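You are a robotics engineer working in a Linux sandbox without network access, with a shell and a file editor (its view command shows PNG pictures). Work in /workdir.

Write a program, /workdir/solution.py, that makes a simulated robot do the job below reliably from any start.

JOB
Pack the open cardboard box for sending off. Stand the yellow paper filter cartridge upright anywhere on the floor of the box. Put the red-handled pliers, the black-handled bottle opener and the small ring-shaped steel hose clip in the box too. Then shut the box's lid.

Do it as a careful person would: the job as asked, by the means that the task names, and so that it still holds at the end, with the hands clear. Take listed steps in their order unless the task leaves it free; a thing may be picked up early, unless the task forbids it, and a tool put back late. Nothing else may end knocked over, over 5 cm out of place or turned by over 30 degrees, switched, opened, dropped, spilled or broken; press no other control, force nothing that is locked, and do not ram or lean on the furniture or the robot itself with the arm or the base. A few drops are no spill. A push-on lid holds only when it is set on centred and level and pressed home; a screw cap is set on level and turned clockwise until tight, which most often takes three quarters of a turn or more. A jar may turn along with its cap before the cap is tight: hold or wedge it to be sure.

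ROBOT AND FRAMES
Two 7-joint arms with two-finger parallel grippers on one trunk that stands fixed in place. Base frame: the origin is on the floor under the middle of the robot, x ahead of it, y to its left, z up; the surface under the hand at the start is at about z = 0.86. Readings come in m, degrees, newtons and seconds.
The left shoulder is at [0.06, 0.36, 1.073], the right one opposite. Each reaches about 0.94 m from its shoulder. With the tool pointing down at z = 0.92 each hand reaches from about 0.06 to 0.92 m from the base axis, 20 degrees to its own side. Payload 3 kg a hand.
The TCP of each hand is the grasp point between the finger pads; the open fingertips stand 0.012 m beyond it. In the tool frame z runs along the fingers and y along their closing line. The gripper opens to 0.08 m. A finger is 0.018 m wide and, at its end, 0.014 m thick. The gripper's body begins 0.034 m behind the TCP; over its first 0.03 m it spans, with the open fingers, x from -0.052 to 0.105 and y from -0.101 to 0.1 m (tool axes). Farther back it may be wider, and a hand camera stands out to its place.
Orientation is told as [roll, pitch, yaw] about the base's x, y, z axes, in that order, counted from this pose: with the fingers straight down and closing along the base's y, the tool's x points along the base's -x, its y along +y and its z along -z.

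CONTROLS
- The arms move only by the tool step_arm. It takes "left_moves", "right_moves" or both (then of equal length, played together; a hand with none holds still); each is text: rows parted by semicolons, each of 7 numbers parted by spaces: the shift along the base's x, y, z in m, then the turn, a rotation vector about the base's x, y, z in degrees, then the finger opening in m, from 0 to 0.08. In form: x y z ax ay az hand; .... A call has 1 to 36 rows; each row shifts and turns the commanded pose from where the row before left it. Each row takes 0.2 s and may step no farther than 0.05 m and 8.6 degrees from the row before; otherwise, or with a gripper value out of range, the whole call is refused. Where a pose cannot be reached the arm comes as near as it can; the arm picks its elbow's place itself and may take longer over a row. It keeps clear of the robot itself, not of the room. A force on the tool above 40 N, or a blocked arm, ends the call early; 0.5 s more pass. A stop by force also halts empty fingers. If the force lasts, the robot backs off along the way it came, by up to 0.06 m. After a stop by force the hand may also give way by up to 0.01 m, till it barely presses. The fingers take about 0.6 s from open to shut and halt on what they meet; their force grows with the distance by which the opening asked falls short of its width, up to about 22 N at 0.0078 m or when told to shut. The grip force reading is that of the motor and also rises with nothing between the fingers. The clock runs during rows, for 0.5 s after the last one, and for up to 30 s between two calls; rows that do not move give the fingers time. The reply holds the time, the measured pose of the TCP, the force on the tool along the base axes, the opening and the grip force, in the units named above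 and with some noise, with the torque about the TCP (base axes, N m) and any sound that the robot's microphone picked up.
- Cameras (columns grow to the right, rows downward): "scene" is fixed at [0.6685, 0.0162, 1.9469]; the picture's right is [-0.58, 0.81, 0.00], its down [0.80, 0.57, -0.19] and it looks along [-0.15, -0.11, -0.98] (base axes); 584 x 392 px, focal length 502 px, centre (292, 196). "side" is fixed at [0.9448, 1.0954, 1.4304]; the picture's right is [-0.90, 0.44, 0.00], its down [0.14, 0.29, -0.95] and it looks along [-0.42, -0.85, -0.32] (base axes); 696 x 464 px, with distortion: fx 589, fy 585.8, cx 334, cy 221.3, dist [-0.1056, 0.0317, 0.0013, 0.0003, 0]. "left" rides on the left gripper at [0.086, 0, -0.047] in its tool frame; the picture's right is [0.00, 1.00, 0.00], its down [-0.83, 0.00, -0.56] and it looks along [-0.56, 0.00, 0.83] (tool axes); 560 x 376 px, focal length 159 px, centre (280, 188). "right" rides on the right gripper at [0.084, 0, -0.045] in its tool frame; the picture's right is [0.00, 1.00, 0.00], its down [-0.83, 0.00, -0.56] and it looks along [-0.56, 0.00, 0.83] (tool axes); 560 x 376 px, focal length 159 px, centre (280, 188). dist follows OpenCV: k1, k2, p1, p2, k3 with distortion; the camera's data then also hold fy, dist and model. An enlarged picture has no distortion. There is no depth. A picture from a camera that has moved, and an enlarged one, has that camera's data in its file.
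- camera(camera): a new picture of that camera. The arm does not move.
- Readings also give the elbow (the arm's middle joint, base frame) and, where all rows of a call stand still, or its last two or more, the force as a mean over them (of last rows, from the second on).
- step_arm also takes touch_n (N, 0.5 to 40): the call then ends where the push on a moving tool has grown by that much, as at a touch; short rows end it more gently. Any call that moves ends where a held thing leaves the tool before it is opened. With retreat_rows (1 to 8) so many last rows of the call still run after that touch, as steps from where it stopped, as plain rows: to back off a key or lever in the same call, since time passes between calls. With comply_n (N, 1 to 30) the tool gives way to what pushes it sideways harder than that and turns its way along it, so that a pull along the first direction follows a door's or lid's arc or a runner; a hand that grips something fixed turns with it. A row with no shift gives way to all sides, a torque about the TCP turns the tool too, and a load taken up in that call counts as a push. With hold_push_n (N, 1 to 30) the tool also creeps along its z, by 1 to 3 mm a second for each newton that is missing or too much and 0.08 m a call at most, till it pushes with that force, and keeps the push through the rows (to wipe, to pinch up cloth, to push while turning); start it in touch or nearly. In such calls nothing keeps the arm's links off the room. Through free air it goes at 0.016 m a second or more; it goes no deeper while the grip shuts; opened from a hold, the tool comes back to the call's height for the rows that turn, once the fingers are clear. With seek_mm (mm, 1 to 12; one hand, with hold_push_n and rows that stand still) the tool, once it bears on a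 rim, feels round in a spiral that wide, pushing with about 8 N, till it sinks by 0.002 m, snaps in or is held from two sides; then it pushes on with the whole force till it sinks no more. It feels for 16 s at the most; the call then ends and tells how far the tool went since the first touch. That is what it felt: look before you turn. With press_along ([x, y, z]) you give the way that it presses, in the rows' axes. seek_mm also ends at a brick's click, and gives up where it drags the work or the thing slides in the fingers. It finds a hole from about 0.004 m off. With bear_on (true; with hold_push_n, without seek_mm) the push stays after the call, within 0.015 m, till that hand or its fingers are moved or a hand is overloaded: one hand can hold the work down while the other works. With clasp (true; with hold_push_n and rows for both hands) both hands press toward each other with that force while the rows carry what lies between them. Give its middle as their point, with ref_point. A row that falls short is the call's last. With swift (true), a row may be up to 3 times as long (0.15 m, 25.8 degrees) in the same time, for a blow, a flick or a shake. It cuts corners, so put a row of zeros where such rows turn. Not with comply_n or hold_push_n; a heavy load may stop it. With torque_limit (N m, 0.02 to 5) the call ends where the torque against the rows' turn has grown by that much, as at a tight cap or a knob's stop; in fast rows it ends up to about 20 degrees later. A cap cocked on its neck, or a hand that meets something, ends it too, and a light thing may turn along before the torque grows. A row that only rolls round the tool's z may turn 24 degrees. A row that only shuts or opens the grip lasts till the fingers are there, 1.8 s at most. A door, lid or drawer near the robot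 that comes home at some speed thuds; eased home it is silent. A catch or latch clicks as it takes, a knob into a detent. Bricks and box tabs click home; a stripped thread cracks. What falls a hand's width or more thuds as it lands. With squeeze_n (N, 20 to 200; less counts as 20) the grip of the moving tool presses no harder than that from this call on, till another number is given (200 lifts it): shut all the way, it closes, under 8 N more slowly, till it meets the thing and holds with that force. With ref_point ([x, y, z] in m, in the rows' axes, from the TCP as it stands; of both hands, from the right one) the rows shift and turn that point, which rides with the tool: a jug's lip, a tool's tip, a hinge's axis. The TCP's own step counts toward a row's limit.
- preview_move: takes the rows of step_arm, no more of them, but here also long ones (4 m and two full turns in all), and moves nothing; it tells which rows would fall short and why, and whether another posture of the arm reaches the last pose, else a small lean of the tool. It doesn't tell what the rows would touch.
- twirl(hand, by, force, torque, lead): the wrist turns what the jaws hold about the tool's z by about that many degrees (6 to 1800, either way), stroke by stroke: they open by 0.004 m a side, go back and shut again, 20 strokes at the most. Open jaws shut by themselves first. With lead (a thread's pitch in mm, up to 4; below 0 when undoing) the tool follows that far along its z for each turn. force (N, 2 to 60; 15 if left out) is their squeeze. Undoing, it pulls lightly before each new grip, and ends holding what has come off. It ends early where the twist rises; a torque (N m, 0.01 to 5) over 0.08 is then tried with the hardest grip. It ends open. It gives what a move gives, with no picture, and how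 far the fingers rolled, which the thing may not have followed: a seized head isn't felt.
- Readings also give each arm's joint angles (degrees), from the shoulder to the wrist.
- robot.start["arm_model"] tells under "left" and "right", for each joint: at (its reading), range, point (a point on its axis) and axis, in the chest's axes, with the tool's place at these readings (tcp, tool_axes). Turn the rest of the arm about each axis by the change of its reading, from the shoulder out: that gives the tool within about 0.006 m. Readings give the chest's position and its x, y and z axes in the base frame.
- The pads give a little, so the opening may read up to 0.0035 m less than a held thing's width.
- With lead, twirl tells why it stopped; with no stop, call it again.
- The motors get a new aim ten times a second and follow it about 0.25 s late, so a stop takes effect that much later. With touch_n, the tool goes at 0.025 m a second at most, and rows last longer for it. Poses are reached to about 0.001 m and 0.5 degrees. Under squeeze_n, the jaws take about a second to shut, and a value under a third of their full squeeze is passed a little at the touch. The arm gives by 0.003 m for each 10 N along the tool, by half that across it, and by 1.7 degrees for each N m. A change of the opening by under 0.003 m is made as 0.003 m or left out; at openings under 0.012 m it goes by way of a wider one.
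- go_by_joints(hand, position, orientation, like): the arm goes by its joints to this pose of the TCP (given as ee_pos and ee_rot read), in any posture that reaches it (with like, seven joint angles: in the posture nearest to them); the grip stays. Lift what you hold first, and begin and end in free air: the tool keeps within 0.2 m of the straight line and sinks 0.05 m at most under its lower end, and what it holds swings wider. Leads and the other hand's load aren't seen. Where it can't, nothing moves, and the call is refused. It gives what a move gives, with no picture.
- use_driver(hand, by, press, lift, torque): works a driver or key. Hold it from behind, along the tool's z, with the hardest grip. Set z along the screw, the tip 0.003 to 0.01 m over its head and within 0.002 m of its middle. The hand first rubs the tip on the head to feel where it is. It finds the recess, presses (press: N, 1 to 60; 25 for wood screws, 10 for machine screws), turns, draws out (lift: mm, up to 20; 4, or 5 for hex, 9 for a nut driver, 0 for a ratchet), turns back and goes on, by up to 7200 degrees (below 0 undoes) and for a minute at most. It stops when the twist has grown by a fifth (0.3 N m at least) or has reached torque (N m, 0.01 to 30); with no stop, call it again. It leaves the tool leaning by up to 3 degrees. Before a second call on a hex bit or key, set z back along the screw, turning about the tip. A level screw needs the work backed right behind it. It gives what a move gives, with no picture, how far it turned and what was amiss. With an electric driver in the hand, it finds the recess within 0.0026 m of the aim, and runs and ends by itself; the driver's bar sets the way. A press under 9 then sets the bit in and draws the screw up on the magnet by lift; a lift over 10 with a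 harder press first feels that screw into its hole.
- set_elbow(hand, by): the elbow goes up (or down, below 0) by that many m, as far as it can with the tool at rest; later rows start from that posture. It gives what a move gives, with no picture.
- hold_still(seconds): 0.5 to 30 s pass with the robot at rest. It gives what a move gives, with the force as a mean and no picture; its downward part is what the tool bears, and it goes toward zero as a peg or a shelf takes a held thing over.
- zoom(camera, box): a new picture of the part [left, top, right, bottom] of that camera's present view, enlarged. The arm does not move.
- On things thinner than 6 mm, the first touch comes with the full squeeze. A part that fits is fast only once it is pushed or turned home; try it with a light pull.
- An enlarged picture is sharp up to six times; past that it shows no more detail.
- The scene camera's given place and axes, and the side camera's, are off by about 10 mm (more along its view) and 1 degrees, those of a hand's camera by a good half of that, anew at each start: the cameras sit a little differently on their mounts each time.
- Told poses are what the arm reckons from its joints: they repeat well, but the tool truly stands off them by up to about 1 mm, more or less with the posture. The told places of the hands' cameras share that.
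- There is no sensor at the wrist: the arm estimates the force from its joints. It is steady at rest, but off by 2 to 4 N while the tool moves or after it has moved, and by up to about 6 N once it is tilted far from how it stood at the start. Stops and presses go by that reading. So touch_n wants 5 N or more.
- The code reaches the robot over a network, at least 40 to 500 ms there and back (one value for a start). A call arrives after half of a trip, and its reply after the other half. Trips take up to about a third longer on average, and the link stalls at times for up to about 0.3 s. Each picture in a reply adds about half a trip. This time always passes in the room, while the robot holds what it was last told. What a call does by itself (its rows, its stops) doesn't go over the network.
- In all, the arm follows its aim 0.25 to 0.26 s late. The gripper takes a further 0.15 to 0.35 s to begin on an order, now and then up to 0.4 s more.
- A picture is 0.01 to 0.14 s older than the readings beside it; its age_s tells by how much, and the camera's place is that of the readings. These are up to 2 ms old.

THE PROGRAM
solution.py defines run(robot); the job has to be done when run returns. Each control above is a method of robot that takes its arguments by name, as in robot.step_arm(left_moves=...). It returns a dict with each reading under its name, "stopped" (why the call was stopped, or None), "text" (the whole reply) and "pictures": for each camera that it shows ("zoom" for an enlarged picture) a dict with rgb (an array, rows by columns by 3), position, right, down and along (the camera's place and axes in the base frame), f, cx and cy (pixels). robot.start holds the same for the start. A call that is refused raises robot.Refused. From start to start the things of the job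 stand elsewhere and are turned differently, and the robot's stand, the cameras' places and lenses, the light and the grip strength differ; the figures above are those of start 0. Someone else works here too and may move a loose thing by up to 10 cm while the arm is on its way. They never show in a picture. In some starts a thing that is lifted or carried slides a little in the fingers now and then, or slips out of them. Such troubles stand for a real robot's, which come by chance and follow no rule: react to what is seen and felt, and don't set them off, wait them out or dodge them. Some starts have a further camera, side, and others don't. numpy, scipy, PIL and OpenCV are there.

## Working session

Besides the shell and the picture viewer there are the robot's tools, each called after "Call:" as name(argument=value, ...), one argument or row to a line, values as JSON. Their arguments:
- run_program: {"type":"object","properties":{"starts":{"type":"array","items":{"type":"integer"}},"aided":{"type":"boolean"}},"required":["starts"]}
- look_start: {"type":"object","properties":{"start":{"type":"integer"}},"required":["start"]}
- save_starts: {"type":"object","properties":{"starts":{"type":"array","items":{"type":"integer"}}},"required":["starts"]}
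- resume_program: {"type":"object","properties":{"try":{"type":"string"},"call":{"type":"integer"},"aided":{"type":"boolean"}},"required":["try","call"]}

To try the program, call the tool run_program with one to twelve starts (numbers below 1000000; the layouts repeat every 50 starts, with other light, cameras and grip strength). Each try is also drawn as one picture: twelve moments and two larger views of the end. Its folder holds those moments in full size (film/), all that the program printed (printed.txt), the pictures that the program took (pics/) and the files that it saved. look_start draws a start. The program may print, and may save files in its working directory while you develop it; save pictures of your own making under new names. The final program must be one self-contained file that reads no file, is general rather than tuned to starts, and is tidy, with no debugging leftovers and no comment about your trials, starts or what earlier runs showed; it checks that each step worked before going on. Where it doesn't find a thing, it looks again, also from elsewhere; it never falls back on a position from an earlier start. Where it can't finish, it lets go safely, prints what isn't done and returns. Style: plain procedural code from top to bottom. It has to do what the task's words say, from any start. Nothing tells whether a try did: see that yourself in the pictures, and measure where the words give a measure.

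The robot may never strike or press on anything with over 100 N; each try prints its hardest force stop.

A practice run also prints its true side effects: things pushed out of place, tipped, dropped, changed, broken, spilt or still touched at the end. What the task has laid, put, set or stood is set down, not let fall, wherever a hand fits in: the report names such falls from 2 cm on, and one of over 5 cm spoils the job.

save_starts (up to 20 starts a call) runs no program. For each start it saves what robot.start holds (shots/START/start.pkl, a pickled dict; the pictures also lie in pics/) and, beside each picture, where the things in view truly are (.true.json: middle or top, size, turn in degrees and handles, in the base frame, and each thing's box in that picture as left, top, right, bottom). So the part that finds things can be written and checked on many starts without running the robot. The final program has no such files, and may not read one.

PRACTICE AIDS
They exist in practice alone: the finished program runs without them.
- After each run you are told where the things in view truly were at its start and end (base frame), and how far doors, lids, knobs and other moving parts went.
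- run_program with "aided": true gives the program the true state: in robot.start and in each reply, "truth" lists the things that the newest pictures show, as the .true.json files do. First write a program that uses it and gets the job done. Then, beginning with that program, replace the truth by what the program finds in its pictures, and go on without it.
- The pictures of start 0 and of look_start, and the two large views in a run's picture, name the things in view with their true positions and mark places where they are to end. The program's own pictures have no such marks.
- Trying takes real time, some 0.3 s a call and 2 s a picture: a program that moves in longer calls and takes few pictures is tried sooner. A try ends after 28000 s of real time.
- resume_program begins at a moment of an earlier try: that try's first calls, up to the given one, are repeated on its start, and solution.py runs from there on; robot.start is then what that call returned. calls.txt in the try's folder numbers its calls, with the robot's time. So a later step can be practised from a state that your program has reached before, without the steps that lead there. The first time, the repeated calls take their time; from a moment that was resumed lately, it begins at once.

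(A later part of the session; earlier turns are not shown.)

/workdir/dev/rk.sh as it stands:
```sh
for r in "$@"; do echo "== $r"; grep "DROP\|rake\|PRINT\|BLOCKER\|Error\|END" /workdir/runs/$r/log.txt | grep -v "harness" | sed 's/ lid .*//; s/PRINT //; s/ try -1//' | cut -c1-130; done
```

Call:
run_program(
  starts=[52,60,72,56,64,53],
  aided=true,
)

```text
start 52: the program ran to its end; ended at 651 s after 474 calls; force stops 0; side effects: pliers was let fall 2 cm into its place; picture: runs/038_start52/film.png
truly, at the start (base frame, m): new filter element middle [0.479, 0.069, 0.885], turned 36.0 degrees; cardboard box top [0.576, -0.176, 0.862], turned 94.0 degrees; pliers middle [0.496, 0.298, 0.868], turned -138.0 degrees; bottle opener middle [0.66, 0.134, 0.872], turned 137.0 degrees; hose clip middle [0.668, 0.023, 0.866], turned 94.0 degrees; cardboard box lid middle [0.46, -0.185, 0.977], turned to 130.1 degrees (shut 0.0, open 170.0); cardboard box tuck flap middle [0.422, -0.19, 1.048], turned to 59.0 degrees (shut 0.0, open 100.0); cardboard box middle [0.576, -0.176, 0.891], turned 94.0 degrees; cardboard box front flap middle [0.649, -0.17, 0.89], turned to 0.0 degrees (shut 0.0, open 88.0); breaker bar head middle [0.776, 0.111, 0.866], turned to -0.0 degrees (shut 0.0, open 90.0); parts tray middle [0.75, 0.335, 0.87], turned -94.0 degrees; long extension bar middle [0.785, 0.054, 0.866], turned -174.0 degrees; breaker bar middle [0.775, 0.046, 0.867], turned 89.0 degrees; medium extension bar middle [0.795, 0.075, 0.866], turned 163.0 degrees
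truly, at the end (base frame, m): new filter element middle [0.556, -0.24, 0.887], turned 59.0 degrees; cardboard box top [0.576, -0.176, 0.862], turned 95.0 degrees; pliers middle [0.577, -0.179, 0.87], turned -52.0 degrees; bottle opener middle [0.599, -0.128, 0.876], turned -65.0 degrees; hose clip middle [0.566, -0.165, 0.887], turned -72.0 degrees; cardboard box lid middle [0.575, -0.176, 0.924], turned to -0.0 degrees (shut 0.0, open 170.0)
truly, parts that move: cardboard box lid turns from 0 (shut) to 170 (open) degrees: 130.1 at the start, -0 to 130.3 on the way, -0 at the end; cardboard box tuck flap turns from 0 (shut) to 100 (open) degrees: 59 at the start, 59 to 100 on the way, 100 at the end; cardboard box front flap turns from 0 (shut) to 88 (open) degrees: 0 at the start, 0 to 0 on the way, -0 at the end; breaker bar head turns from 0 (shut) to 90 (open) degrees: -0 at the start, -0 to -0 on the way, -0 at the end; ratchet drive square turns from 0 (shut) to 360 (open) degrees: -0 at the start, -0 to -0 on the way, -0 at the end; ratchet reversing dial turns from -25 (shut) to 25 (open) degrees: 25 at the start, 25 to 25 on the way, 25 at the end; bit ratchet drive socket turns from 0 (shut) to 360 (open) degrees: 0 at the start, 0 to 0 on the way, 0 at the end
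The box is packed and shut.

start 60: the program ran to its end; ended at 495 s after 336 calls; force stops 0; side effects: none; picture: runs/038_start60/film.png
truly, at the start (base frame, m): new filter element middle [0.577, 0.11, 0.885], turned -143.0 degrees; cardboard box top [0.609, -0.143, 0.862], turned -179.0 degrees; pliers middle [0.508, 0.317, 0.868], turned 83.0 degrees; bottle opener middle [0.691, 0.092, 0.872], turned 99.0 degrees; hose clip middle [0.471, 0.032, 0.866], turned -88.0 degrees; cardboard box lid middle [0.611, -0.259, 0.977], turned to 130.1 degrees (shut 0.0, open 170.0); cardboard box tuck flap middle [0.613, -0.298, 1.048], turned to 59.0 degrees (shut 0.0, open 100.0); cardboard box middle [0.609, -0.143, 0.891], turned -179.0 degrees; parts tray middle [0.75, 0.335, 0.87], turned -94.0 degrees; breaker bar head middle [0.776, 0.112, 0.866], turned to -0.0 degrees (shut 0.0, open 90.0); cardboard box front flap middle [0.608, -0.07, 0.89], turned to 0.0 degrees (shut 0.0, open 88.0); 13 mm socket middle [0.82, 0.121, 0.873], turned -82.0 degrees; 12 mm socket middle [0.821, 0.103, 0.873], turned -65.0 degrees; long extension bar middle [0.785, 0.054, 0.866], turned -174.0 degrees; medium extension bar middle [0.795, 0.075, 0.866], turned 163.0 degrees; 11 mm socket middle [0.821, 0.086, 0.873], turned -55.0 degrees
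truly, at the end (base frame, m): new filter element middle [0.548, -0.165, 0.887], turned -170.0 degrees; cardboard box top [0.609, -0.143, 0.862], turned -179.0 degrees; pliers middle [0.613, -0.127, 0.87], turned 149.0 degrees; bottle opener middle [0.645, -0.109, 0.876], turned 160.0 degrees; hose clip middle [0.639, -0.158, 0.877], turned 50.0 degrees; cardboard box lid middle [0.609, -0.145, 0.924], turned to -0.0 degrees (shut 0.0, open 170.0)
truly, parts that move: cardboard box lid turns from 0 (shut) to 170 (open) degrees: 130.1 at the start, -0 to 130.2 on the way, -0 at the end; cardboard box tuck flap turns from 0 (shut) to 100 (open) degrees: 59 at the start, 59 to 100 on the way, 100 at the end; breaker bar head turns from 0 (shut) to 90 (open) degrees: -0 at the start, -0 to -0 on the way, -0 at the end; cardboard box front flap turns from 0 (shut) to 88 (open) degrees: 0 at the start, 0 to 0 on the way, -0 at the end; ratchet drive square turns from 0 (shut) to 360 (open) degrees: -0 at the start, -0 to -0 on the way, -0 at the end; ratchet reversing dial turns from -25 (shut) to 25 (open) degrees: 25 at the start, 25 to 25 on the way, 25 at the end; bit ratchet drive socket turns from 0 (shut) to 360 (open) degrees: 0 at the start, 0 to 0 on the way, 0 at the end
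The box is packed and shut.

start 72: the program ran to its end; ended at 1046 s after 633 calls; force stops 0; side effects: none; picture: runs/038_start72/film.png
truly, at the start (base frame, m): new filter element middle [0.674, 0.208, 0.885], turned 47.0 degrees; cardboard box top [0.568, -0.282, 0.862], turned 75.0 degrees; pliers middle [0.56, 0.098, 0.868], turned 180.0 degrees; bottle opener middle [0.61, 0.352, 0.872], turned 45.0 degrees; hose clip middle [0.674, -0.012, 0.866], turned 50.0 degrees; cardboard box lid middle [0.456, -0.252, 0.977], turned to 130.1 degrees (shut 0.0, open 170.0); cardboard box tuck flap middle [0.418, -0.243, 1.048], turned to 59.0 degrees (shut 0.0, open 100.0); cardboard box middle [0.568, -0.282, 0.891], turned 75.0 degrees; breaker bar head middle [0.776, 0.112, 0.866], turned to -0.0 degrees (shut 0.0, open 90.0); breaker bar middle [0.775, 0.046, 0.867], turned 89.0 degrees; long extension bar middle [0.785, 0.054, 0.866], turned -174.0 degrees; cardboard box front flap middle [0.639, -0.301, 0.89], turned to 0.0 degrees (shut 0.0, open 88.0); medium extension bar middle [0.795, 0.075, 0.866], turned 163.0 degrees; ratchet middle [0.804, 0.07, 0.871], turned -89.0 degrees; ratchet reversing dial middle [0.811, 0.024, 0.875], turned to 25.0 degrees (shut -25.0, open 25.0); socket tin middle [0.798, 0.05, 0.869], turned -90.0 degrees
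truly, at the end (base frame, m): new filter element middle [0.528, -0.339, 0.887], turned -84.0 degrees; cardboard box top [0.567, -0.284, 0.862], turned 75.0 degrees; pliers middle [0.582, -0.284, 0.87], turned -73.0 degrees; bottle opener middle [0.605, -0.252, 0.872], turned -89.0 degrees; hose clip middle [0.557, -0.254, 0.882], turned -107.0 degrees; cardboard box lid middle [0.565, -0.284, 0.924], turned to -0.0 degrees (shut 0.0, open 170.0)
truly, parts that move: cardboard box lid turns from 0 (shut) to 170 (open) degrees: 130.1 at the start, -0 to 130.4 on the way, -0 at the end; cardboard box tuck flap turns from 0 (shut) to 100 (open) degrees: 59 at the start, 59 to 100 on the way, 100 at the end; breaker bar head turns from 0 (shut) to 90 (open) degrees: -0 at the start, -0 to -0 on the way, -0 at the end; cardboard box front flap turns from 0 (shut) to 88 (open) degrees: 0 at the start, 0 to 0 on the way, 0 at the end; ratchet reversing dial turns from -25 (shut) to 25 (open) degrees: 25 at the start, 25 to 25 on the way, 25 at the end; ratchet drive square turns from 0 (shut) to 360 (open) degrees: -0 at the start, -0 to -0 on the way, -0 at the end; bit ratchet drive socket turns from 0 (shut) to 360 (open) degrees: 0 at the start, 0 to 0 on the way, 0 at the end; torque tester spindle turns from 0 (shut) to 12 (open) degrees: 0 at the start, 0 to 0 on the way, 0 at the end
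The box is packed and shut.

start 56: the program ran to its end; ended at 475 s after 371 calls; force stops 0; side effects: none; picture: runs/038_start56/film.png
truly, at the start (base frame, m): new filter element middle [0.59, 0.073, 0.885], turned -155.0 degrees; cardboard box top [0.631, -0.296, 0.862], turned -104.0 degrees; pliers middle [0.497, 0.3, 0.868], turned -169.0 degrees; bottle opener middle [0.666, 0.143, 0.872], turned -85.0 degrees; hose clip middle [0.505, -0.019, 0.866], turned 171.0 degrees; cardboard box lid middle [0.744, -0.324, 0.977], turned to 130.1 degrees (shut 0.0, open 170.0); cardboard box tuck flap middle [0.782, -0.331, 1.048], turned to 59.0 degrees (shut 0.0, open 100.0); cardboard box front flap middle [0.56, -0.279, 0.89], turned to 0.0 degrees (shut 0.0, open 88.0); cardboard box middle [0.631, -0.296, 0.891], turned -104.0 degrees
truly, at the end (base frame, m): new filter element middle [0.666, -0.241, 0.887], turned 120.0 degrees; cardboard box top [0.631, -0.296, 0.862], turned -104.0 degrees; pliers middle [0.63, -0.294, 0.87], turned 109.0 degrees; bottle opener middle [0.594, -0.323, 0.876], turned 99.0 degrees; hose clip middle [0.641, -0.324, 0.882], turned 91.0 degrees; cardboard box lid middle [0.633, -0.296, 0.924], turned to -0.0 degrees (shut 0.0, open 170.0)
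truly, parts that move: cardboard box lid turns from 0 (shut) to 170 (open) degrees: 130.1 at the start, -0 to 130.2 on the way, -0 at the end; cardboard box tuck flap turns from 0 (shut) to 100 (open) degrees: 59 at the start, 59 to 100 on the way, 100 at the end; cardboard box front flap turns from 0 (shut) to 88 (open) degrees: 0 at the start, 0 to 0.1 on the way, 0.1 at the end; breaker bar head turns from 0 (shut) to 90 (open) degrees: -0 at the start, -0 to -0 on the way, -0 at the end; ratchet drive square turns from 0 (shut) to 360 (open) degrees: -0 at the start, -0 to -0 on the way, -0 at the end; bit ratchet drive socket turns from 0 (shut) to 360 (open) degrees: 0 at the start, 0 to 0 on the way, 0 at the end; ratchet reversing dial turns from -25 (shut) to 25 (open) degrees: 25 at the start, 25 to 25 on the way, 25 at the end
The box is packed and shut.

start 64: the program ran to its end; ended at 680 s after 421 calls; force stops 0; side effects: none; picture: runs/038_start64/film.png
truly, at the start (base frame, m): new filter element middle [0.511, 0.123, 0.885], turned -164.0 degrees; cardboard box top [0.574, -0.283, 0.862], turned -163.0 degrees; pliers middle [0.571, 0.343, 0.868], turned -29.0 degrees; bottle opener middle [0.671, 0.105, 0.872], turned 143.0 degrees; hose clip middle [0.662, -0.027, 0.866], turned 52.0 degrees; cardboard box lid middle [0.608, -0.394, 0.977], turned to 130.1 degrees (shut 0.0, open 170.0); cardboard box tuck flap middle [0.621, -0.431, 1.048], turned to 59.0 degrees (shut 0.0, open 100.0); cardboard box middle [0.574, -0.283, 0.891], turned -163.0 degrees; cardboard box front flap middle [0.552, -0.213, 0.89], turned to 0.0 degrees (shut 0.0, open 88.0)
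truly, at the end (base frame, m): new filter element middle [0.641, -0.287, 0.887], turned -103.0 degrees; cardboard box top [0.574, -0.283, 0.862], turned -163.0 degrees; pliers middle [0.578, -0.281, 0.87], turned 49.0 degrees; bottle opener middle [0.53, -0.269, 0.876], turned 40.0 degrees; hose clip middle [0.548, -0.301, 0.882], turned -123.0 degrees; cardboard box lid middle [0.575, -0.285, 0.924], turned to -0.0 degrees (shut 0.0, open 170.0)
truly, parts that move: cardboard box lid turns from 0 (shut) to 170 (open) degrees: 130.1 at the start, -0 to 130.2 on the way, -0 at the end; cardboard box tuck flap turns from 0 (shut) to 100 (open) degrees: 59 at the start, 59 to 100 on the way, 100 at the end; cardboard box front flap turns from 0 (shut) to 88 (open) degrees: 0 at the start, 0 to 0 on the way, -0 at the end; breaker bar head turns from 0 (shut) to 90 (open) degrees: -0 at the start, -0 to -0 on the way, -0 at the end; ratchet drive square turns from 0 (shut) to 360 (open) degrees: -0 at the start, -0 to -0 on the way, -0 at the end; bit ratchet drive socket turns from 0 (shut) to 360 (open) degrees: 0 at the start, 0 to 0 on the way, 0 at the end; ratchet reversing dial turns from -25 (shut) to 25 (open) degrees: 25 at the start, 25 to 25 on the way, 25 at the end
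The box is packed and shut.

start 53: the program ran to its end; ended at 519 s after 377 calls; force stops 0; side effects: new filter tipped; picture: runs/038_start53/film.png
truly, at the start (base frame, m): new filter element middle [0.526, 0.067, 0.885], turned -115.0 degrees; cardboard box top [0.527, -0.339, 0.862], turned 149.0 degrees; pliers middle [0.544, 0.389, 0.868], turned 75.0 degrees; bottle opener middle [0.628, 0.289, 0.872], turned -85.0 degrees; hose clip middle [0.619, 0.151, 0.866], turned 108.0 degrees; cardboard box lid middle [0.468, -0.439, 0.977], turned to 130.1 degrees (shut 0.0, open 170.0); cardboard box tuck flap middle [0.45, -0.474, 1.048], turned to 59.0 degrees (shut 0.0, open 100.0); cardboard box front flap middle [0.564, -0.276, 0.89], turned to 0.0 degrees (shut 0.0, open 88.0); cardboard box middle [0.527, -0.339, 0.891], turned 149.0 degrees; long extension bar middle [0.785, 0.104, 0.866], turned -174.0 degrees; breaker bar middle [0.775, 0.096, 0.867], turned 89.0 degrees; medium extension bar middle [0.795, 0.125, 0.866], turned 163.0 degrees; ratchet middle [0.804, 0.119, 0.871], turned -89.0 degrees; 13 mm socket middle [0.82, 0.17, 0.873], turned -82.0 degrees; 12 mm socket middle [0.821, 0.152, 0.873], turned -65.0 degrees; 11 mm socket middle [0.821, 0.136, 0.873], turned -55.0 degrees
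truly, at the end (base frame, m): new filter element middle [0.663, -0.165, 0.882], turned 60.0 degrees; cardboard box top [0.527, -0.339, 0.862], turned 149.0 degrees; pliers middle [0.544, 0.389, 0.868], turned 75.0 degrees; bottle opener middle [0.628, 0.289, 0.872], turned -85.0 degrees; hose clip middle [0.619, 0.151, 0.866], turned 108.0 degrees; cardboard box lid middle [0.468, -0.439, 0.977], turned to 130.1 degrees (shut 0.0, open 170.0); cardboard box tuck flap middle [0.45, -0.474, 1.048], turned to 59.0 degrees (shut 0.0, open 100.0); cardboard box middle [0.527, -0.339, 0.891], turned 149.0 degrees
truly, parts that move: cardboard box lid turns from 0 (shut) to 170 (open) degrees: 130.1 at the start, 130.1 to 130.1 on the way, 130.1 at the end; cardboard box tuck flap turns from 0 (shut) to 100 (open) degrees: 59 at the start, 59 to 59 on the way, 59 at the end; cardboard box front flap turns from 0 (shut) to 88 (open) degrees: 0 at the start, 0 to 0 on the way, 0 at the end; ratchet drive square turns from 0 (shut) to 360 (open) degrees: -0 at the start, -0 to -0 on the way, -0 at the end; breaker bar head turns from 0 (shut) to 90 (open) degrees: -0 at the start, -0 to -0 on the way, -0 at the end; bit ratchet drive socket turns from 0 (shut) to 360 (open) degrees: 0 at the start, 0 to 0 on the way, 0 at the end
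Stopped: no hand has room to move the filter. Not packed: filter, pliers, opener, clip. The lid is not shut.
```

```bash
cd /workdir && bash dev/rk.sh 038_start52 038_start60 038_start72 038_start56 038_start64 038_start53
```

```text
== 038_start52
[71 90s] DROPPED filter now at [167. -19. 882.] yaw -13 tilt 90
[81 109s] best_rake filter at [168. -21. 860.] yaw -104 -> ('left', np.float64(28.0), np.float64(0.0))
[92 131s] rake filter try 0 now at [263. -18. 882.] yaw 1 tilt 90
[92 131s] no hand has room to move the filter
[238 330s] DROPPED pliers now at [170.   1. 868.] yaw -106 tilt 1
[248 341s] best_rake pliers at [170.  -1. 860.] yaw -106 -> ('right', np.float64(42.0), np.float64(0.0))
[256 356s] rake pliers try 0 now at [256.  18. 868.] yaw -70 tilt 1
[256 356s] no hand has room to move the pliers
[341 460s] DROPPED opener now at [169.  35. 871.] yaw 83 tilt 18
[351 466s] best_rake opener at [169.  34. 860.] yaw 86 -> ('left', np.float64(15.0), np.float64(0.0))
[362 488s] rake opener try 0 now at [255.  38. 871.] yaw 95 tilt 18
[362 488s] no hand has room to move the opener
[472 648s] The box is packed and shut.
[474 651s] END f[-62  26  25]/-36/t0 p[ 1 -7  8]/-147/t1 o[ 46 -27  14]/-160/t19 c[13  4 25]/103/t114
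== 038_start60
[76 88s] NO DROP filter
[114 145s] DROPPED pliers now at [ -23. -131.  868.] yaw 168 tilt 1
[126 163s] best_rake pliers at [ -22. -132.  860.] yaw 169 -> ('left', np.float64(28.0), np.float64(-90.0))
[136 185s] rake pliers try 0 now at [ -16. -215.  868.] yaw -175 tilt 1
[136 185s] no hand has room to move the pliers
[196 279s] DROPPED opener now at [  35. -112.  872.] yaw 11 tilt 0
[209 296s] best_rake opener at [  37. -111.  860.] yaw 11 -> ('left', np.float64(28.0), np.float64(-90.0))
[220 318s] rake opener try 0 now at [  36. -201.  871.] yaw 5 tilt 18
[220 318s] no hand has room to move the opener
[333 489s] The box is packed and shut.
[336 495s] END f[61 21 25]/9/t0 p[ 0 -9  8]/-32/t1 o[-37 -33  14]/-21/t37 c[-26  12  15]/139/t29
== 038_start72
[72 108s] DROPPED filter now at [171.  -3. 882.] yaw 6 tilt 90
[82 127s] best_rake filter at [171.  -3. 860.] yaw -84 -> ('right', np.float64(42.0), np.float64(15.0))
[90 145s] rake filter try 0 now at [256.  22. 882.] yaw 15 tilt 90
[90 145s] no hand has room to move the filter
[146 227s] the filter slipped out of the fingers
[228 356s] DROPPED pliers now at [165.   8. 868.] yaw -106 tilt 1
[238 367s] best_rake pliers at [164.   9. 860.] yaw -106 -> ('left', np.float64(28.0), np.float64(15.0))
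[249 394s] rake pliers try 0 now at [172.  22. 868.] yaw -115 tilt 1
[249 394s] no hand has room to move the pliers
[303 488s] the pliers slipped out of the fingers
[325 526s] the pliers slipped out of the fingers
[347 579s] the pliers slid in the fingers
[412 684s] the opener slipped out of the fingers
[466 771s] DROPPED opener now at [161. -18. 867.] yaw -87 tilt 161
[476 782s] best_rake opener at [159. -17. 860.] yaw -88 -> ('right', np.float64(28.0), np.float64(-0.0))
[484 799s] rake opener try 0 now at [215. -19. 867.] yaw -97 tilt 173
[484 799s] no hand has room to move the opener
[494 807s] best_rake opener at [215. -18. 860.] yaw -99 -> ('left', np.float64(15.0), np.float64(30.0))
[504 832s] rake opener try 0 now at [285.   3. 867.] yaw -127 tilt 173
[504 832s] no hand has room to move the opener
[631 1042s] The box is packed and shut.
[633 1046s] END f[-63  23  25]/-159/t0 p[  8 -21   8]/-148/t179 o[ 41 -28  10]/-164/t160 c[26 12 20]/88/t1
== 038_start56
[63 70s] NO DROP filter
[131 155s] DROPPED pliers now at [-175.  -25.  868.] yaw -99 tilt 1
[141 165s] best_rake pliers at [-175.  -24.  860.] yaw -99 -> ('left', np.float64(28.0), np.float64(-180.0))
[153 189s] rake pliers try 0 now at [-266.  -21.  868.] yaw -107 tilt 1
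[153 189s] no hand has room to move the pliers
[239 305s] DROPPED opener now at [-172.  -25.  872.] yaw 80 tilt 0
[249 311s] best_rake opener at [-171.  -27.  860.] yaw 80 -> ('right', np.float64(15.0), np.float64(-180.0))
[257 325s] rake opener try 0 now at [-260.  -26.  872.] yaw 86 tilt 0
[257 325s] no hand has room to move the opener
[369 472s] The box is packed and shut.
[371 475s] END f[-62  21  25]/-136/t0 p[ 3 -8  8]/-147/t1 o[ 35 -29  14]/-157/t18 c[26 11 20]/105/t1
== 038_start64
[71 105s] DROPPED filter now at [  38. -134.  882.] yaw -104 tilt 90
[81 120s] best_rake filter at [  39. -136.  860.] yaw -15 -> ('right', np.float64(42.0), np.float64(-120.0))
[89 134s] rake filter try 0 now at [  22. -160.  882.] yaw -114 tilt 90
[89 134s] no hand has room to move the filter
[213 333s] DROPPED pliers now at [ -34. -128.  868.] yaw 14 tilt 1
[224 347s] best_rake pliers at [ -34. -130.  860.] yaw 14 -> ('right', np.float64(42.0), np.float64(-90.0))
[232 365s] rake pliers try 0 now at [ -40. -213.  868.] yaw -4 tilt 1
[232 365s] no hand has room to move the pliers
[282 442s] DROPPED opener now at [   4. -123.  871.] yaw 8 tilt 18
[296 461s] best_rake opener at [   7. -123.  860.] yaw 10 -> ('left', np.float64(28.0), np.float64(-105.0))
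[306 485s] rake opener try 0 now at [ -17. -214.  871.] yaw -10 tilt 18
[306 485s] no hand has room to move the opener
[418 675s] The box is packed and shut.
[421 680s] END f[-63  23  25]/60/t0 p[ 0 -8  8]/-148/t1 o[ 38 -26  14]/-157/t21 c[27 14 20]/-50/t2
== 038_start53
[75 100s] the filter slipped out of the fingers
[103 147s] DROPPED filter now at [ -14. -128.  882.] yaw 86 tilt 90
[113 165s] best_rake filter at [ -13. -128.  860.] yaw 175 -> ('right', np.float64(15.0), np.float64(-90.0))
[121 180s] rake filter try 0 now at [ -13. -221.  882.] yaw -89 tilt 90
[121 180s] no hand has room to move the filter
[173 244s] the filter slipped out of the fingers
[196 271s] the filter slipped out of the fingers
[372 493s] the filter slipped out of the fingers
[375 498s] no hand has room to move the filter
[375 498s] no hand has room to move the filter
[375 498s] no hand has room to move the filter
[375 498s] no hand has room to move the filter
[375 498s] no hand has room to move the filter
[375 498s] no hand has room to move the filter
[375 498s] Stopped: no hand has room to move the filter. Not packed: filter, pliers, opener, clip. The
[377 519s] END 
```

View /workdir/runs/038_start53/film.png

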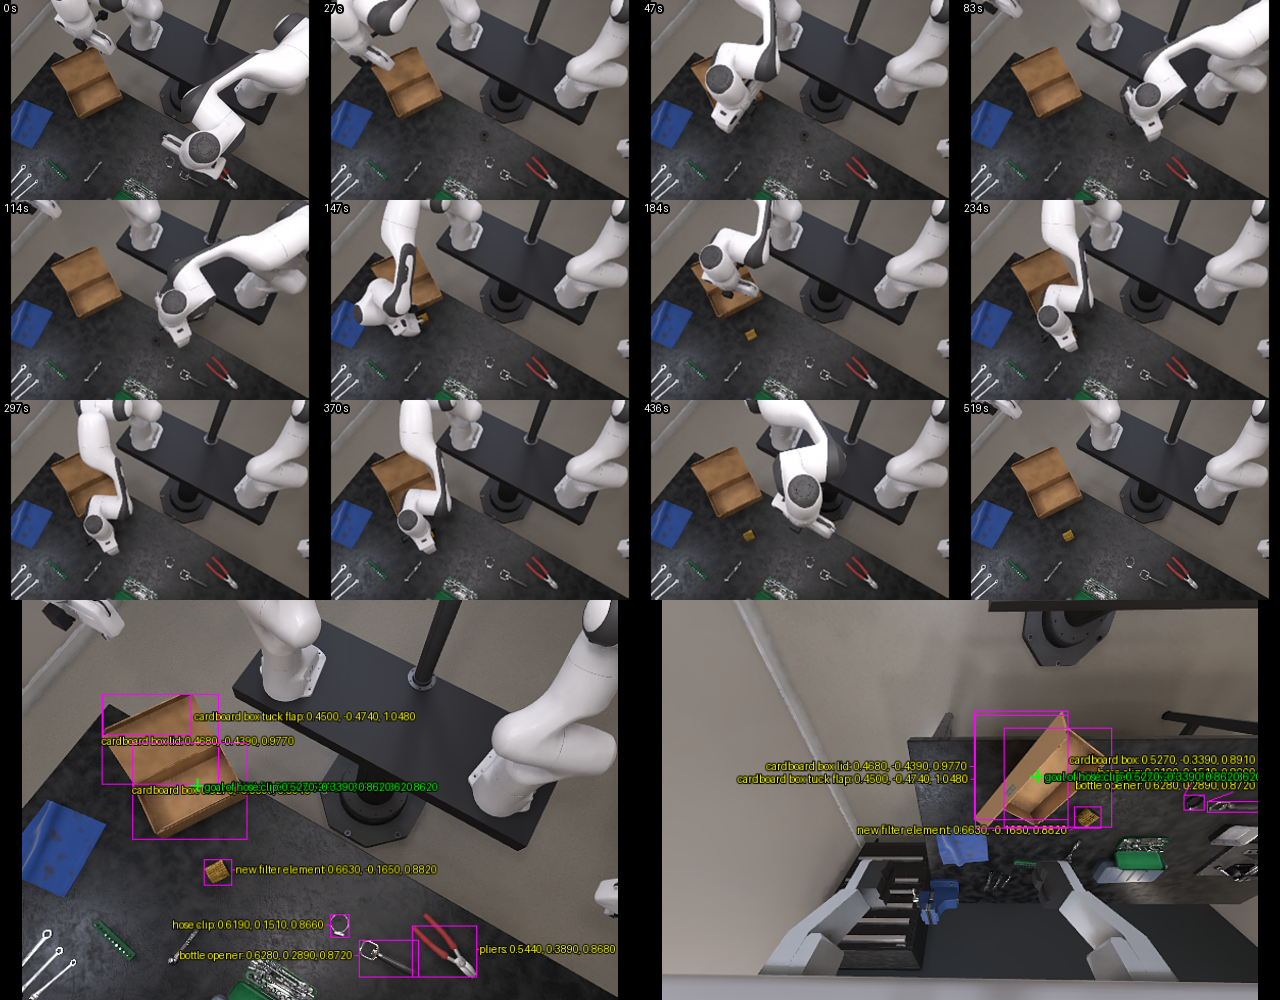

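```bash
cd /workdir && cat runs/038_start53/log.txt | cut -c1-200 | sed -n 1,140p; cat dev/z_log.py
```

```text
[3 4s] elbow right [-0.0389, -0.3789, 1.3842] [-0.0191, -0.3339, 1.3889] 
[24 15s] mounting_error [ 1.4 -5.9 -6.3  5.3 -7.6 -6.4] n 176
[47 36s] mounting_error [  0.8  -0.4   1.8   0.5 -15.5  -1.2] n 352
[47 36s] refine_box box 0.941 lid 128.7 flap 71 err [-1.1  1. ] 0.0 true lid 130.1 flap 59.0 front 0.0 at 0.527 -0.339 149.0
[47 36s] on_bench filter 0.68 err [0.9 1.7] 0 tilt 0
[47 36s] on_bench filter 0.91 err [-0.4 -0.3] 0 tilt 0
[47 36s] on_bench pliers 0.95 err [-0.1  1.1] -0 tilt 1
[47 36s] on_bench opener 0.65 err [-2.7  0.9] 2 tilt 0
[47 36s] on_bench opener 0.76 err [-2.3 -0.4] 2 tilt 0
[47 36s] on_bench clip 0.54 err [0.5 1.4] -2 tilt 0
[47 36s] on_bench clip 0.86 err [0.6 0.5] 6 tilt 0
[50 53s] elbow right [0.006, -0.2871, 1.3872] [0.0041, -0.322, 1.3918] 
[54 58s] refine_box box 0.966 lid 130.4 flap 59 err [ 0.2 -1.1] 0.4 true lid 130.1 flap 59.0 front 0.0 at 0.527 -0.339 149.0
[57 71s] close_look none
[62 81s] on_bench filter 0.78 err [ 1.3 -0.1] 0 tilt 0
[67 92s] close_look filter 0.97 err [-0.5  2.4] 0 tilt 0
[70 94s] close_look filter 0.99 err [0.  0.2] 0 tilt 0
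[70 94s] approach filter right direct True cost 0.3 lean 25 open 0.078
[75 100s] STOPPED stopped in row 5 (right hand): the held thing left the tool; the commanded pose is now the measured one
[75 100s]   held filter off [  2  -8 -66] yaw 0 tilt 0 op 0.0343 F 0.1 z 0.973
[75 100s] PRINT the filter slipped out of the fingers
[82 111s] on_bench filter 0.74 err [2.6 0.9] 0 tilt 0
[87 124s] close_look filter 0.87 err [-0.8  1.9] 0 tilt 0
[90 126s] close_look filter 0.93 err [0.4 0.5] 0 tilt 0
[90 126s] approach filter right direct True cost 0.4 lean 25 open 0.078
[98 141s] elbow right [0.262, -0.3931, 1.327] [0.2591, -0.361, 1.3319] 
[103 147s] DROPPED filter try -1 now at [ -14. -128.  882.] yaw 86 tilt 90
[103 147s] PRINT harness drop
[106 152s] on_bench filter 0.93 L err [-1.3  2.1] -0 tilt 90
[113 165s] best_rake filter at [ -13. -128.  860.] yaw 175 -> ('right', np.float64(15.0), np.float64(-90.0))
[121 180s] rake filter try 0 now at [ -13. -221.  882.] yaw -89 tilt 90
[121 180s] PRINT no hand has room to move the filter
[124 182s] on_bench filter 0.92 L err [-0.1  1.1] 0 tilt 90
[134 196s] elbow right [0.2493, -0.3592, 1.3399] [0.2413, -0.338, 1.344] 
[135 196s] close_look filter 0.96 L err [ 0.1 -1.1] 0 tilt 90
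[138 198s] close_look filter 0.96 L err [ 0.1 -1.1] 0 tilt 90
[138 198s] approach filter right direct False cost 4.1 lean 0 open 0.078
[143 206s]   held filter off [ 0  0 -1] yaw -0 tilt 90 op 0.0428 F 34.8 z 0.986
[145 207s]   held filter off [ 0  0 -1] yaw 0 tilt 90 op 0.0428 F 35.2 z 0.952
[147 208s]   held filter off [ 0  0 -1] yaw -0 tilt 90 op 0.0428 F 35.0 z 0.953
[149 211s]   held filter off [1 0 0] yaw -0 tilt 90 op 0.0428 F 35.7 z 0.893
[151 213s]   held filter off [ 0  0 -1] yaw -0 tilt 90 op 0.0428 F 35.0 z 0.882
[155 218s] release  lid 130.1 flap 59.0 front 0.0
[165 234s] close_look filter 0.96 L err [-0.1 -0.6] -0 tilt 90
[168 236s] close_look filter 0.96 L err [-0.1 -0.6] -0 tilt 90
[168 236s] approach filter right direct False cost 5.6 lean 0 open 0.078
[173 244s] heard: thud
[173 244s]   held filter off [-105    0    9] yaw 0 tilt 90 op 0.034 F 0.0 z 0.987
[173 244s] PRINT the filter slipped out of the fingers
[175 244s] STOPPED stopped in row 1 (right hand): the held thing left the tool; the commanded pose is now the measured one
[178 249s] on_bench filter 0.92 L err [-0.2  2.1] -0 tilt 90
[188 262s] close_look filter 0.96 L err [ 0.8 -0.4] -0 tilt 90
[191 264s] close_look filter 0.96 L err [ 0.5 -0.5] -0 tilt 90
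[191 264s] approach filter right direct False cost 5.6 lean 0 open 0.078
[196 271s] STOPPED stopped in row 5 (right hand): the held thing left the tool; the commanded pose is now the measured one
[196 271s]   held filter off [-61   1   3] yaw -0 tilt 90 op 0.0343 F 0.0 z 0.943
[196 271s] PRINT the filter slipped out of the fingers
[201 278s] on_bench filter 0.92 L err [-0.1  2.1] -0 tilt 90
[211 291s] elbow right [0.2562, -0.3639, 1.334] [0.249, -0.3431, 1.339] 
[212 291s] close_look filter 0.96 L err [ 0.6 -0.6] -0 tilt 90
[215 294s] close_look filter 0.96 L err [ 0.3 -0.9] 0 tilt 90
[215 294s] approach filter right direct False cost 5.6 lean 0 open 0.078
[220 301s]   held filter off [ 1  0 -1] yaw 0 tilt 90 op 0.0428 F 35.6 z 0.987
[222 303s]   held filter off [ 1  0 -1] yaw -0 tilt 89 op 0.0428 F 34.8 z 0.952
[224 304s]   held filter off [ 0  0 -1] yaw -0 tilt 89 op 0.0428 F 35.1 z 0.952
[226 307s]   held filter off [ 0  0 -1] yaw -0 tilt 90 op 0.0428 F 34.9 z 0.893
[228 309s] STOPPED stopped in row 5 (right hand): the force on the tool changed by as much as was asked; the commanded pose now lies on the row's line, as far along as t
[228 309s]   held filter off [1 0 0] yaw 0 tilt 90 op 0.0428 F 34.6 z 0.881
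[232 313s] release  lid 130.1 flap 59.0 front 0.0
[242 329s] close_look filter 0.96 L err [-0.  -0.5] -0 tilt 90
[245 332s] close_look filter 0.96 L err [-0.3 -0.6] 0 tilt 90
[245 332s] approach filter right direct False cost 8.6 lean 0 open 0.078
[250 340s]   held filter off [-1  0  0] yaw -0 tilt 90 op 0.0428 F 34.0 z 0.987
[252 341s]   held filter off [-1  1 -1] yaw -0 tilt 90 op 0.0428 F 34.6 z 0.952
[254 342s]   held filter off [-1 -1  0] yaw 0 tilt 91 op 0.0428 F 34.7 z 0.952
[256 345s]   held filter off [-1  0  0] yaw -0 tilt 90 op 0.0428 F 34.4 z 0.894
[258 347s]   held filter off [0 0 0] yaw -0 tilt 90 op 0.0428 F 34.7 z 0.882
[262 351s] release  lid 130.1 flap 59.0 front 0.0
[272 367s] close_look filter 0.96 L err [ 0.3 -0.6] -0 tilt 90
[275 370s] close_look filter 0.96 L err [ 0.1 -0.4] -0 tilt 90
[275 370s] approach filter right direct False cost 14.6 lean 0 open 0.078
[280 378s]   held filter off [-11   0  -1] yaw 0 tilt 90 op 0.0425 F 32.7 z 0.986
[282 379s]   held filter off [-10   0   0] yaw -0 tilt 89 op 0.0425 F 32.5 z 0.953
[284 380s]   held filter off [-11   0   0] yaw -0 tilt 89 op 0.0425 F 32.5 z 0.952
[286 383s]   held filter off [-11   1  -1] yaw 0 tilt 90 op 0.0425 F 32.4 z 0.894
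[288 384s] STOPPED stopped in row 4 (right hand): the force on the tool changed by as much as was asked; the commanded pose now lies on the row's line, as far along as t
[288 384s]   held filter off [-11   0  -1] yaw 0 tilt 90 op 0.0425 F 32.6 z 0.893
[292 388s] release  lid 130.1 flap 59.0 front 0.0
[302 405s] close_look filter 0.96 L err [ 0.9 -0.7] -0 tilt 90
[305 407s] close_look filter 0.96 L err [ 0.5 -1. ] 0 tilt 90
[305 407s] approach filter right direct False cost 26.6 lean 0 open 0.078
[310 415s]   held filter off [ 0  0 -1] yaw -0 tilt 91 op 0.0428 F 34.9 z 0.986
[312 417s]   held filter off [ 0  0 -1] yaw 0 tilt 90 op 0.0428 F 34.8 z 0.952
[314 418s]   held filter off [ 1  0 -2] yaw -0 tilt 90 op 0.0428 F 35.0 z 0.952
[316 421s]   held filter off [ 1 -1 -1] yaw 0 tilt 90 op 0.0428 F 34.6 z 0.894
[318 422s]   held filter off [ 1  0 -2] yaw -0 tilt 90 op 0.0428 F 34.4 z 0.881
[322 427s] release  lid 130.1 flap 59.0 front 0.0
[332 443s] close_look filter 0.96 L err [-0.1 -0.6] 0 tilt 90
[335 446s] close_look filter 0.96 L err [-0.3 -0.7] -0 tilt 90
[335 446s] approach filter right direct False cost 50.6 lean 0 open 0.078
[340 453s]   held filter off [ 0  0 -1] yaw 0 tilt 90 op 0.0428 F 33.3 z 0.988
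[342 455s]   held filter off [ 0  0 -1] yaw 0 tilt 90 op 0.0428 F 33.3 z 0.951
[344 455s]   held filter off [ 1  0 -1] yaw 0 tilt 90 op 0.0428 F 33.4 z 0.952
[346 458s]   held filter off [0 0 0] yaw 0 tilt 90 op 0.0428 F 33.6 z 0.894
[348 460s]   held filter off [0 0 0] yaw 0 tilt 90 op 0.0428 F 33.6 z 0.882
[352 464s] release  lid 130.1 flap 59.0 front 0.0
[362 481s] close_look filter 0.96 L err [-0.1 -0.6] 0 tilt 90
[365 483s] close_look filter 0.96 L err [-0.2 -0.6] -0 tilt 90
[365 483s] approach filter right direct False cost 98.6 lean 0 open 0.078
[370 491s]   held filter off [-1  0 -1] yaw -0 tilt 90 op 0.0428 F 35.2 z 0.988
[372 493s] STOPPED stopped in row 4 (right hand): the held thing left the tool; the commanded pose is now the measured one
[372 493s] heard: thud
[372 493s]   held filter off [-70   0   1] yaw 0 tilt 90 op 0.0326 F 0.0 z 0.952
[372 493s] PRINT the filter slipped out of the fingers
[375 498s] on_bench filter 0.93 L err [-0.9  1.4] 0 tilt 90
[375 498s] PRINT no hand has room to move the filter
[375 498s] PRINT no hand has room to move the filter
[375 498s] PRINT no hand has room to move the filter
[375 498s] PRINT no hand has room to move the filter
[375 498s] PRINT no hand has room to move the filter
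[375 498s] PRINT no hand has room to move the filter
[375 498s] PRINT Stopped: no hand has room to move the filter. Not packed: filter, pliers, opener, clip. The lid is not shut.
[377 519s] END  lid 130.1 flap 59.0 front 0.0 real 484


# ================= development overlay: logging only
import pickle as _pk, time as _tm, traceback as _tb, builtins as _bi
_L = {'T': {}, 'calls': 0, 'rec': [], 'track': [], 'world': None, 'time': 0, 'last': None}
_NM = {'new filter element': 'filter', 'pliers': 'pliers', 'bottle opener': 'opener', 'hose clip': 'clip'}
_F = open('log.txt', 'w')
def _log(*a):
    _bi.print('[%d %.0fs]' % (_L['calls'], _L['time']), *a, file=_F, flush=True)
def print(*a):
    _log("PRINT", *a)
    if a and str(a[0])[:4] in ("The ", "Stop"): _bi.print(*a)
def _take(r):
    if 'time_s' in r: _L['time'] = r['time_s']; _L['last'] = r
    for t in r.get('truth', []) or []:
        _L['T'][_NM.get(t['name'], t['name']) + (' floor' if 'top' in t else '')] = t
class _Proxy:
    def __init__(s, robot): s.__dict__['r'] = robot
    def __getattr__(s, k):
        a = getattr(s.r, k)
        if k in ('start', 'Refused'): return a
        def call(**kw):
            r = a(**kw); _L['calls'] += 1; _take(r)
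            if k == 'preview_move' and 'every row is in reach' not in r['text']: _log('PREVIEW', r['text'][:300])
            if k == 'step_arm':
                if r['stopped']: _log('STOPPED', r['stopped'][:150])
                for l in r['text'].split('\n'):
                    if 'heard' in l: _log(l)
                _L['track'].append((_L['calls'], {q: v for q, v in r.items() if q not in ('pictures', 'text')}))
                _inhand()
            if k == 'set_elbow': _log('elbow', kw['hand'], _L['elbow'][kw['hand']], r[kw['hand'] + '_elbow'], r['stopped'] or '')
            if 'left_elbow' in r: _L['elbow'] = {h: r[h + '_elbow'] for h in SIDE}
            return r
        return call
def _true(n):
    t = _L['T'].get(n)
    if not t: return None
    c = np.array(t['centre']) + turn(Z, t['yaw']) @ {'pliers': [0, .008, 0], 'clip': [.0005, .0055, 0]}.get(n, [0, 0, 0])
    return c, t['yaw'] - (90 if n == 'clip' else 0), t
def _inhand():
    w = _L['world']
    if not w or not w['held'] or not _true(w['held']['name']): return
    p = w['held']; c, yaw, t = _true(p['name']); pose = tool_pose(dict(readings=_L['last']), p['hand'])
    fr = compose(pose, inverse(p['grip']['pose'])); q = placed(inverse(fr), c) - [0, 0, HEIGHT[p['name']] / 2]
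    if np.abs(q).max() > .0035 or (t['tilt'] > 8 and p['name'] != 'opener' and pose[1][2, 2] < -.99): _log('  held', p['name'], 'off', np.round(q * 1e3).astype(int), 'yaw %.0f' % (wrap(yaw - bearing(fr[1][:, 0])) * (p['name'] not in ROUND)), 'tilt', t['tilt'], 'op', _L['last'][p['hand'] + '_opening'], 'F', _L['last'][p['hand'] + '_grasp_force'], 'z %.3f' % pose[0][2])
def _err(f):
    if 'at' not in f: return 'none'
    s = '%s %.2f%s' % (f['name'], f['score'], ' L' * (f['name'] == 'filter' and f['lying']))
    t = _true(f['name'])
    if t: s += ' err %s %.0f tilt %s' % (np.round((f['at'] - t[0])[:2] * 1e3, 1), wrap(f['yaw'] - t[1]) * (f['name'] != 'filter'), t[2]['tilt'])
    return s
def _tbox():
    T = _L['T']; f = T.get('cardboard box floor')
    if not f or 'cardboard box lid' not in T: return None
    return dict(x=f['top'][0], y=f['top'][1], yaw=f['yaw'], lid=T['cardboard box lid']['now'], flap=T.get('cardboard box tuck flap', {}).get('now', -1), front=T.get('cardboard box front flap', {}).get('now'))
def _berr(b):
    t = _tbox()
    if not b: return 'none'
    s = 'box %.3f lid %.1f flap %.0f' % (b['score'], b['lid'], b['flap'])
    if t: s += ' err %s %.1f true lid %s flap %s front %s at %s %s %s' % (np.round(to_box(t, [b['x'], b['y'], 0])[:2] * 1e3, 1), wrap(b['yaw'] - t['yaw']), t['lid'], t['flap'], t['front'], t['x'], t['y'], t['yaw'])
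    return s
def _wrap(name, show, keep=False):
    f = globals()[name]
    def g(*a, **k):
        r = f(*a, **k); s = show(r, *a)
        if s is not None: _log(name, s)
        if keep:
            _L['rec'].append(dict(fn=name, call=_L['calls'], args=[_slim(x) for x in a if not (isinstance(x, dict) and 'robot' in x)], out=_slim(r), truth=dict(_L['T']), box=dict(_L['world']['box'] or {}), things=dict(_L['world']['things']), held=_L['world']['held'] and {k: v for k, v in _L['world']['held'].items() if k != 'packings'}, readings={q: v for q, v in _L['last'].items() if q not in ('pictures', 'text', 'arm_model')}))
        return r
    globals()[name] = g
def _slim(x):
    if isinstance(x, dict) and 'rgb' in x: return {k: v for k, v in x.items() if k != 'rgb'}
    if isinstance(x, (list, tuple)): return [_slim(y) for y in x]
    return x
_look = look
def look(world, hand, points=None):
    p = _look(world, hand, points); p['call'] = _L['calls']; p['hand'] = hand; return p
_wrap('look', lambda r, *a: None, True)
_wrap('mounting_error', lambda r, *a: '%s n %d' % (np.round(r[0] * 1e3, 1), r[1]))
_wrap('on_bench', lambda r, *a: _err(r) if r['score'] > .45 and len(a[2]) > 1 or a[3][1] - a[3][0] > .37 and len(a[2]) == 1 else None, True)
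_wrap('fresh_steel', lambda r, *a: '%s %.2f true %s' % (np.round(r[0], 3), r[1], _L['T'].get('clip', {}).get('centre')))
_wrap('clip_from_above', lambda r, *a: _err(r) + ' lying %s yaw %.0f' % (r['lying'], r['yaw']), True)
_wrap('close_look', lambda r, *a: _err(r), True)
_wrap('in_box', lambda r, *a: _err(r), True)
_wrap('refine_box', lambda r, *a: _berr(r), True)
_wrap('approach', lambda r, *a: '%s %s direct %s cost %.1f lean %.0f open %.3f' % (r['name'], r['hand'], r['direct'], r['cost'], np.linalg.norm(yaw_and_lean(r['pose'][1])[1]), r['opening']))
def _state(*a):
    t = _tbox()
    if not t: return ''
    return ' '.join('%s%s/%.0f/t%s' % (n[0], np.round(to_box(t, _true(n)[0]) * 1e3 - [0, 0, 862]).astype(int), wrap(_true(n)[1] - t['yaw']), _true(n)[2]['tilt']) for n in HEIGHT if _true(n) and np.abs(to_box(t, _true(n)[0])[:2]).max() < .13) + ' lid %s flap %s front %s' % (t['lid'], t['flap'], t['front'])
_wrap('release', _state)
_wrap('push_along', lambda r, *a: _state())
_new = new_world
def new_world(robot):
    _L['world'] = _new(robot); return _L['world']
_run = run
def run(robot):
    np.set_printoptions(suppress=True, linewidth=200); _take(robot.start); t0 = _tm.time()
    try: _run(_Proxy(robot))
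    except Exception:
        _log(_tb.format_exc()); raise
    finally:
        _log('END', _state(), 'real %.0f' % (_tm.time() - t0))
        _pk.dump(dict(rec=_L['rec'], track=_L['track'], mounting=_L['world']['mounting'], gains=_L['world']['gains']), open('rec.pkl', 'wb'))
```

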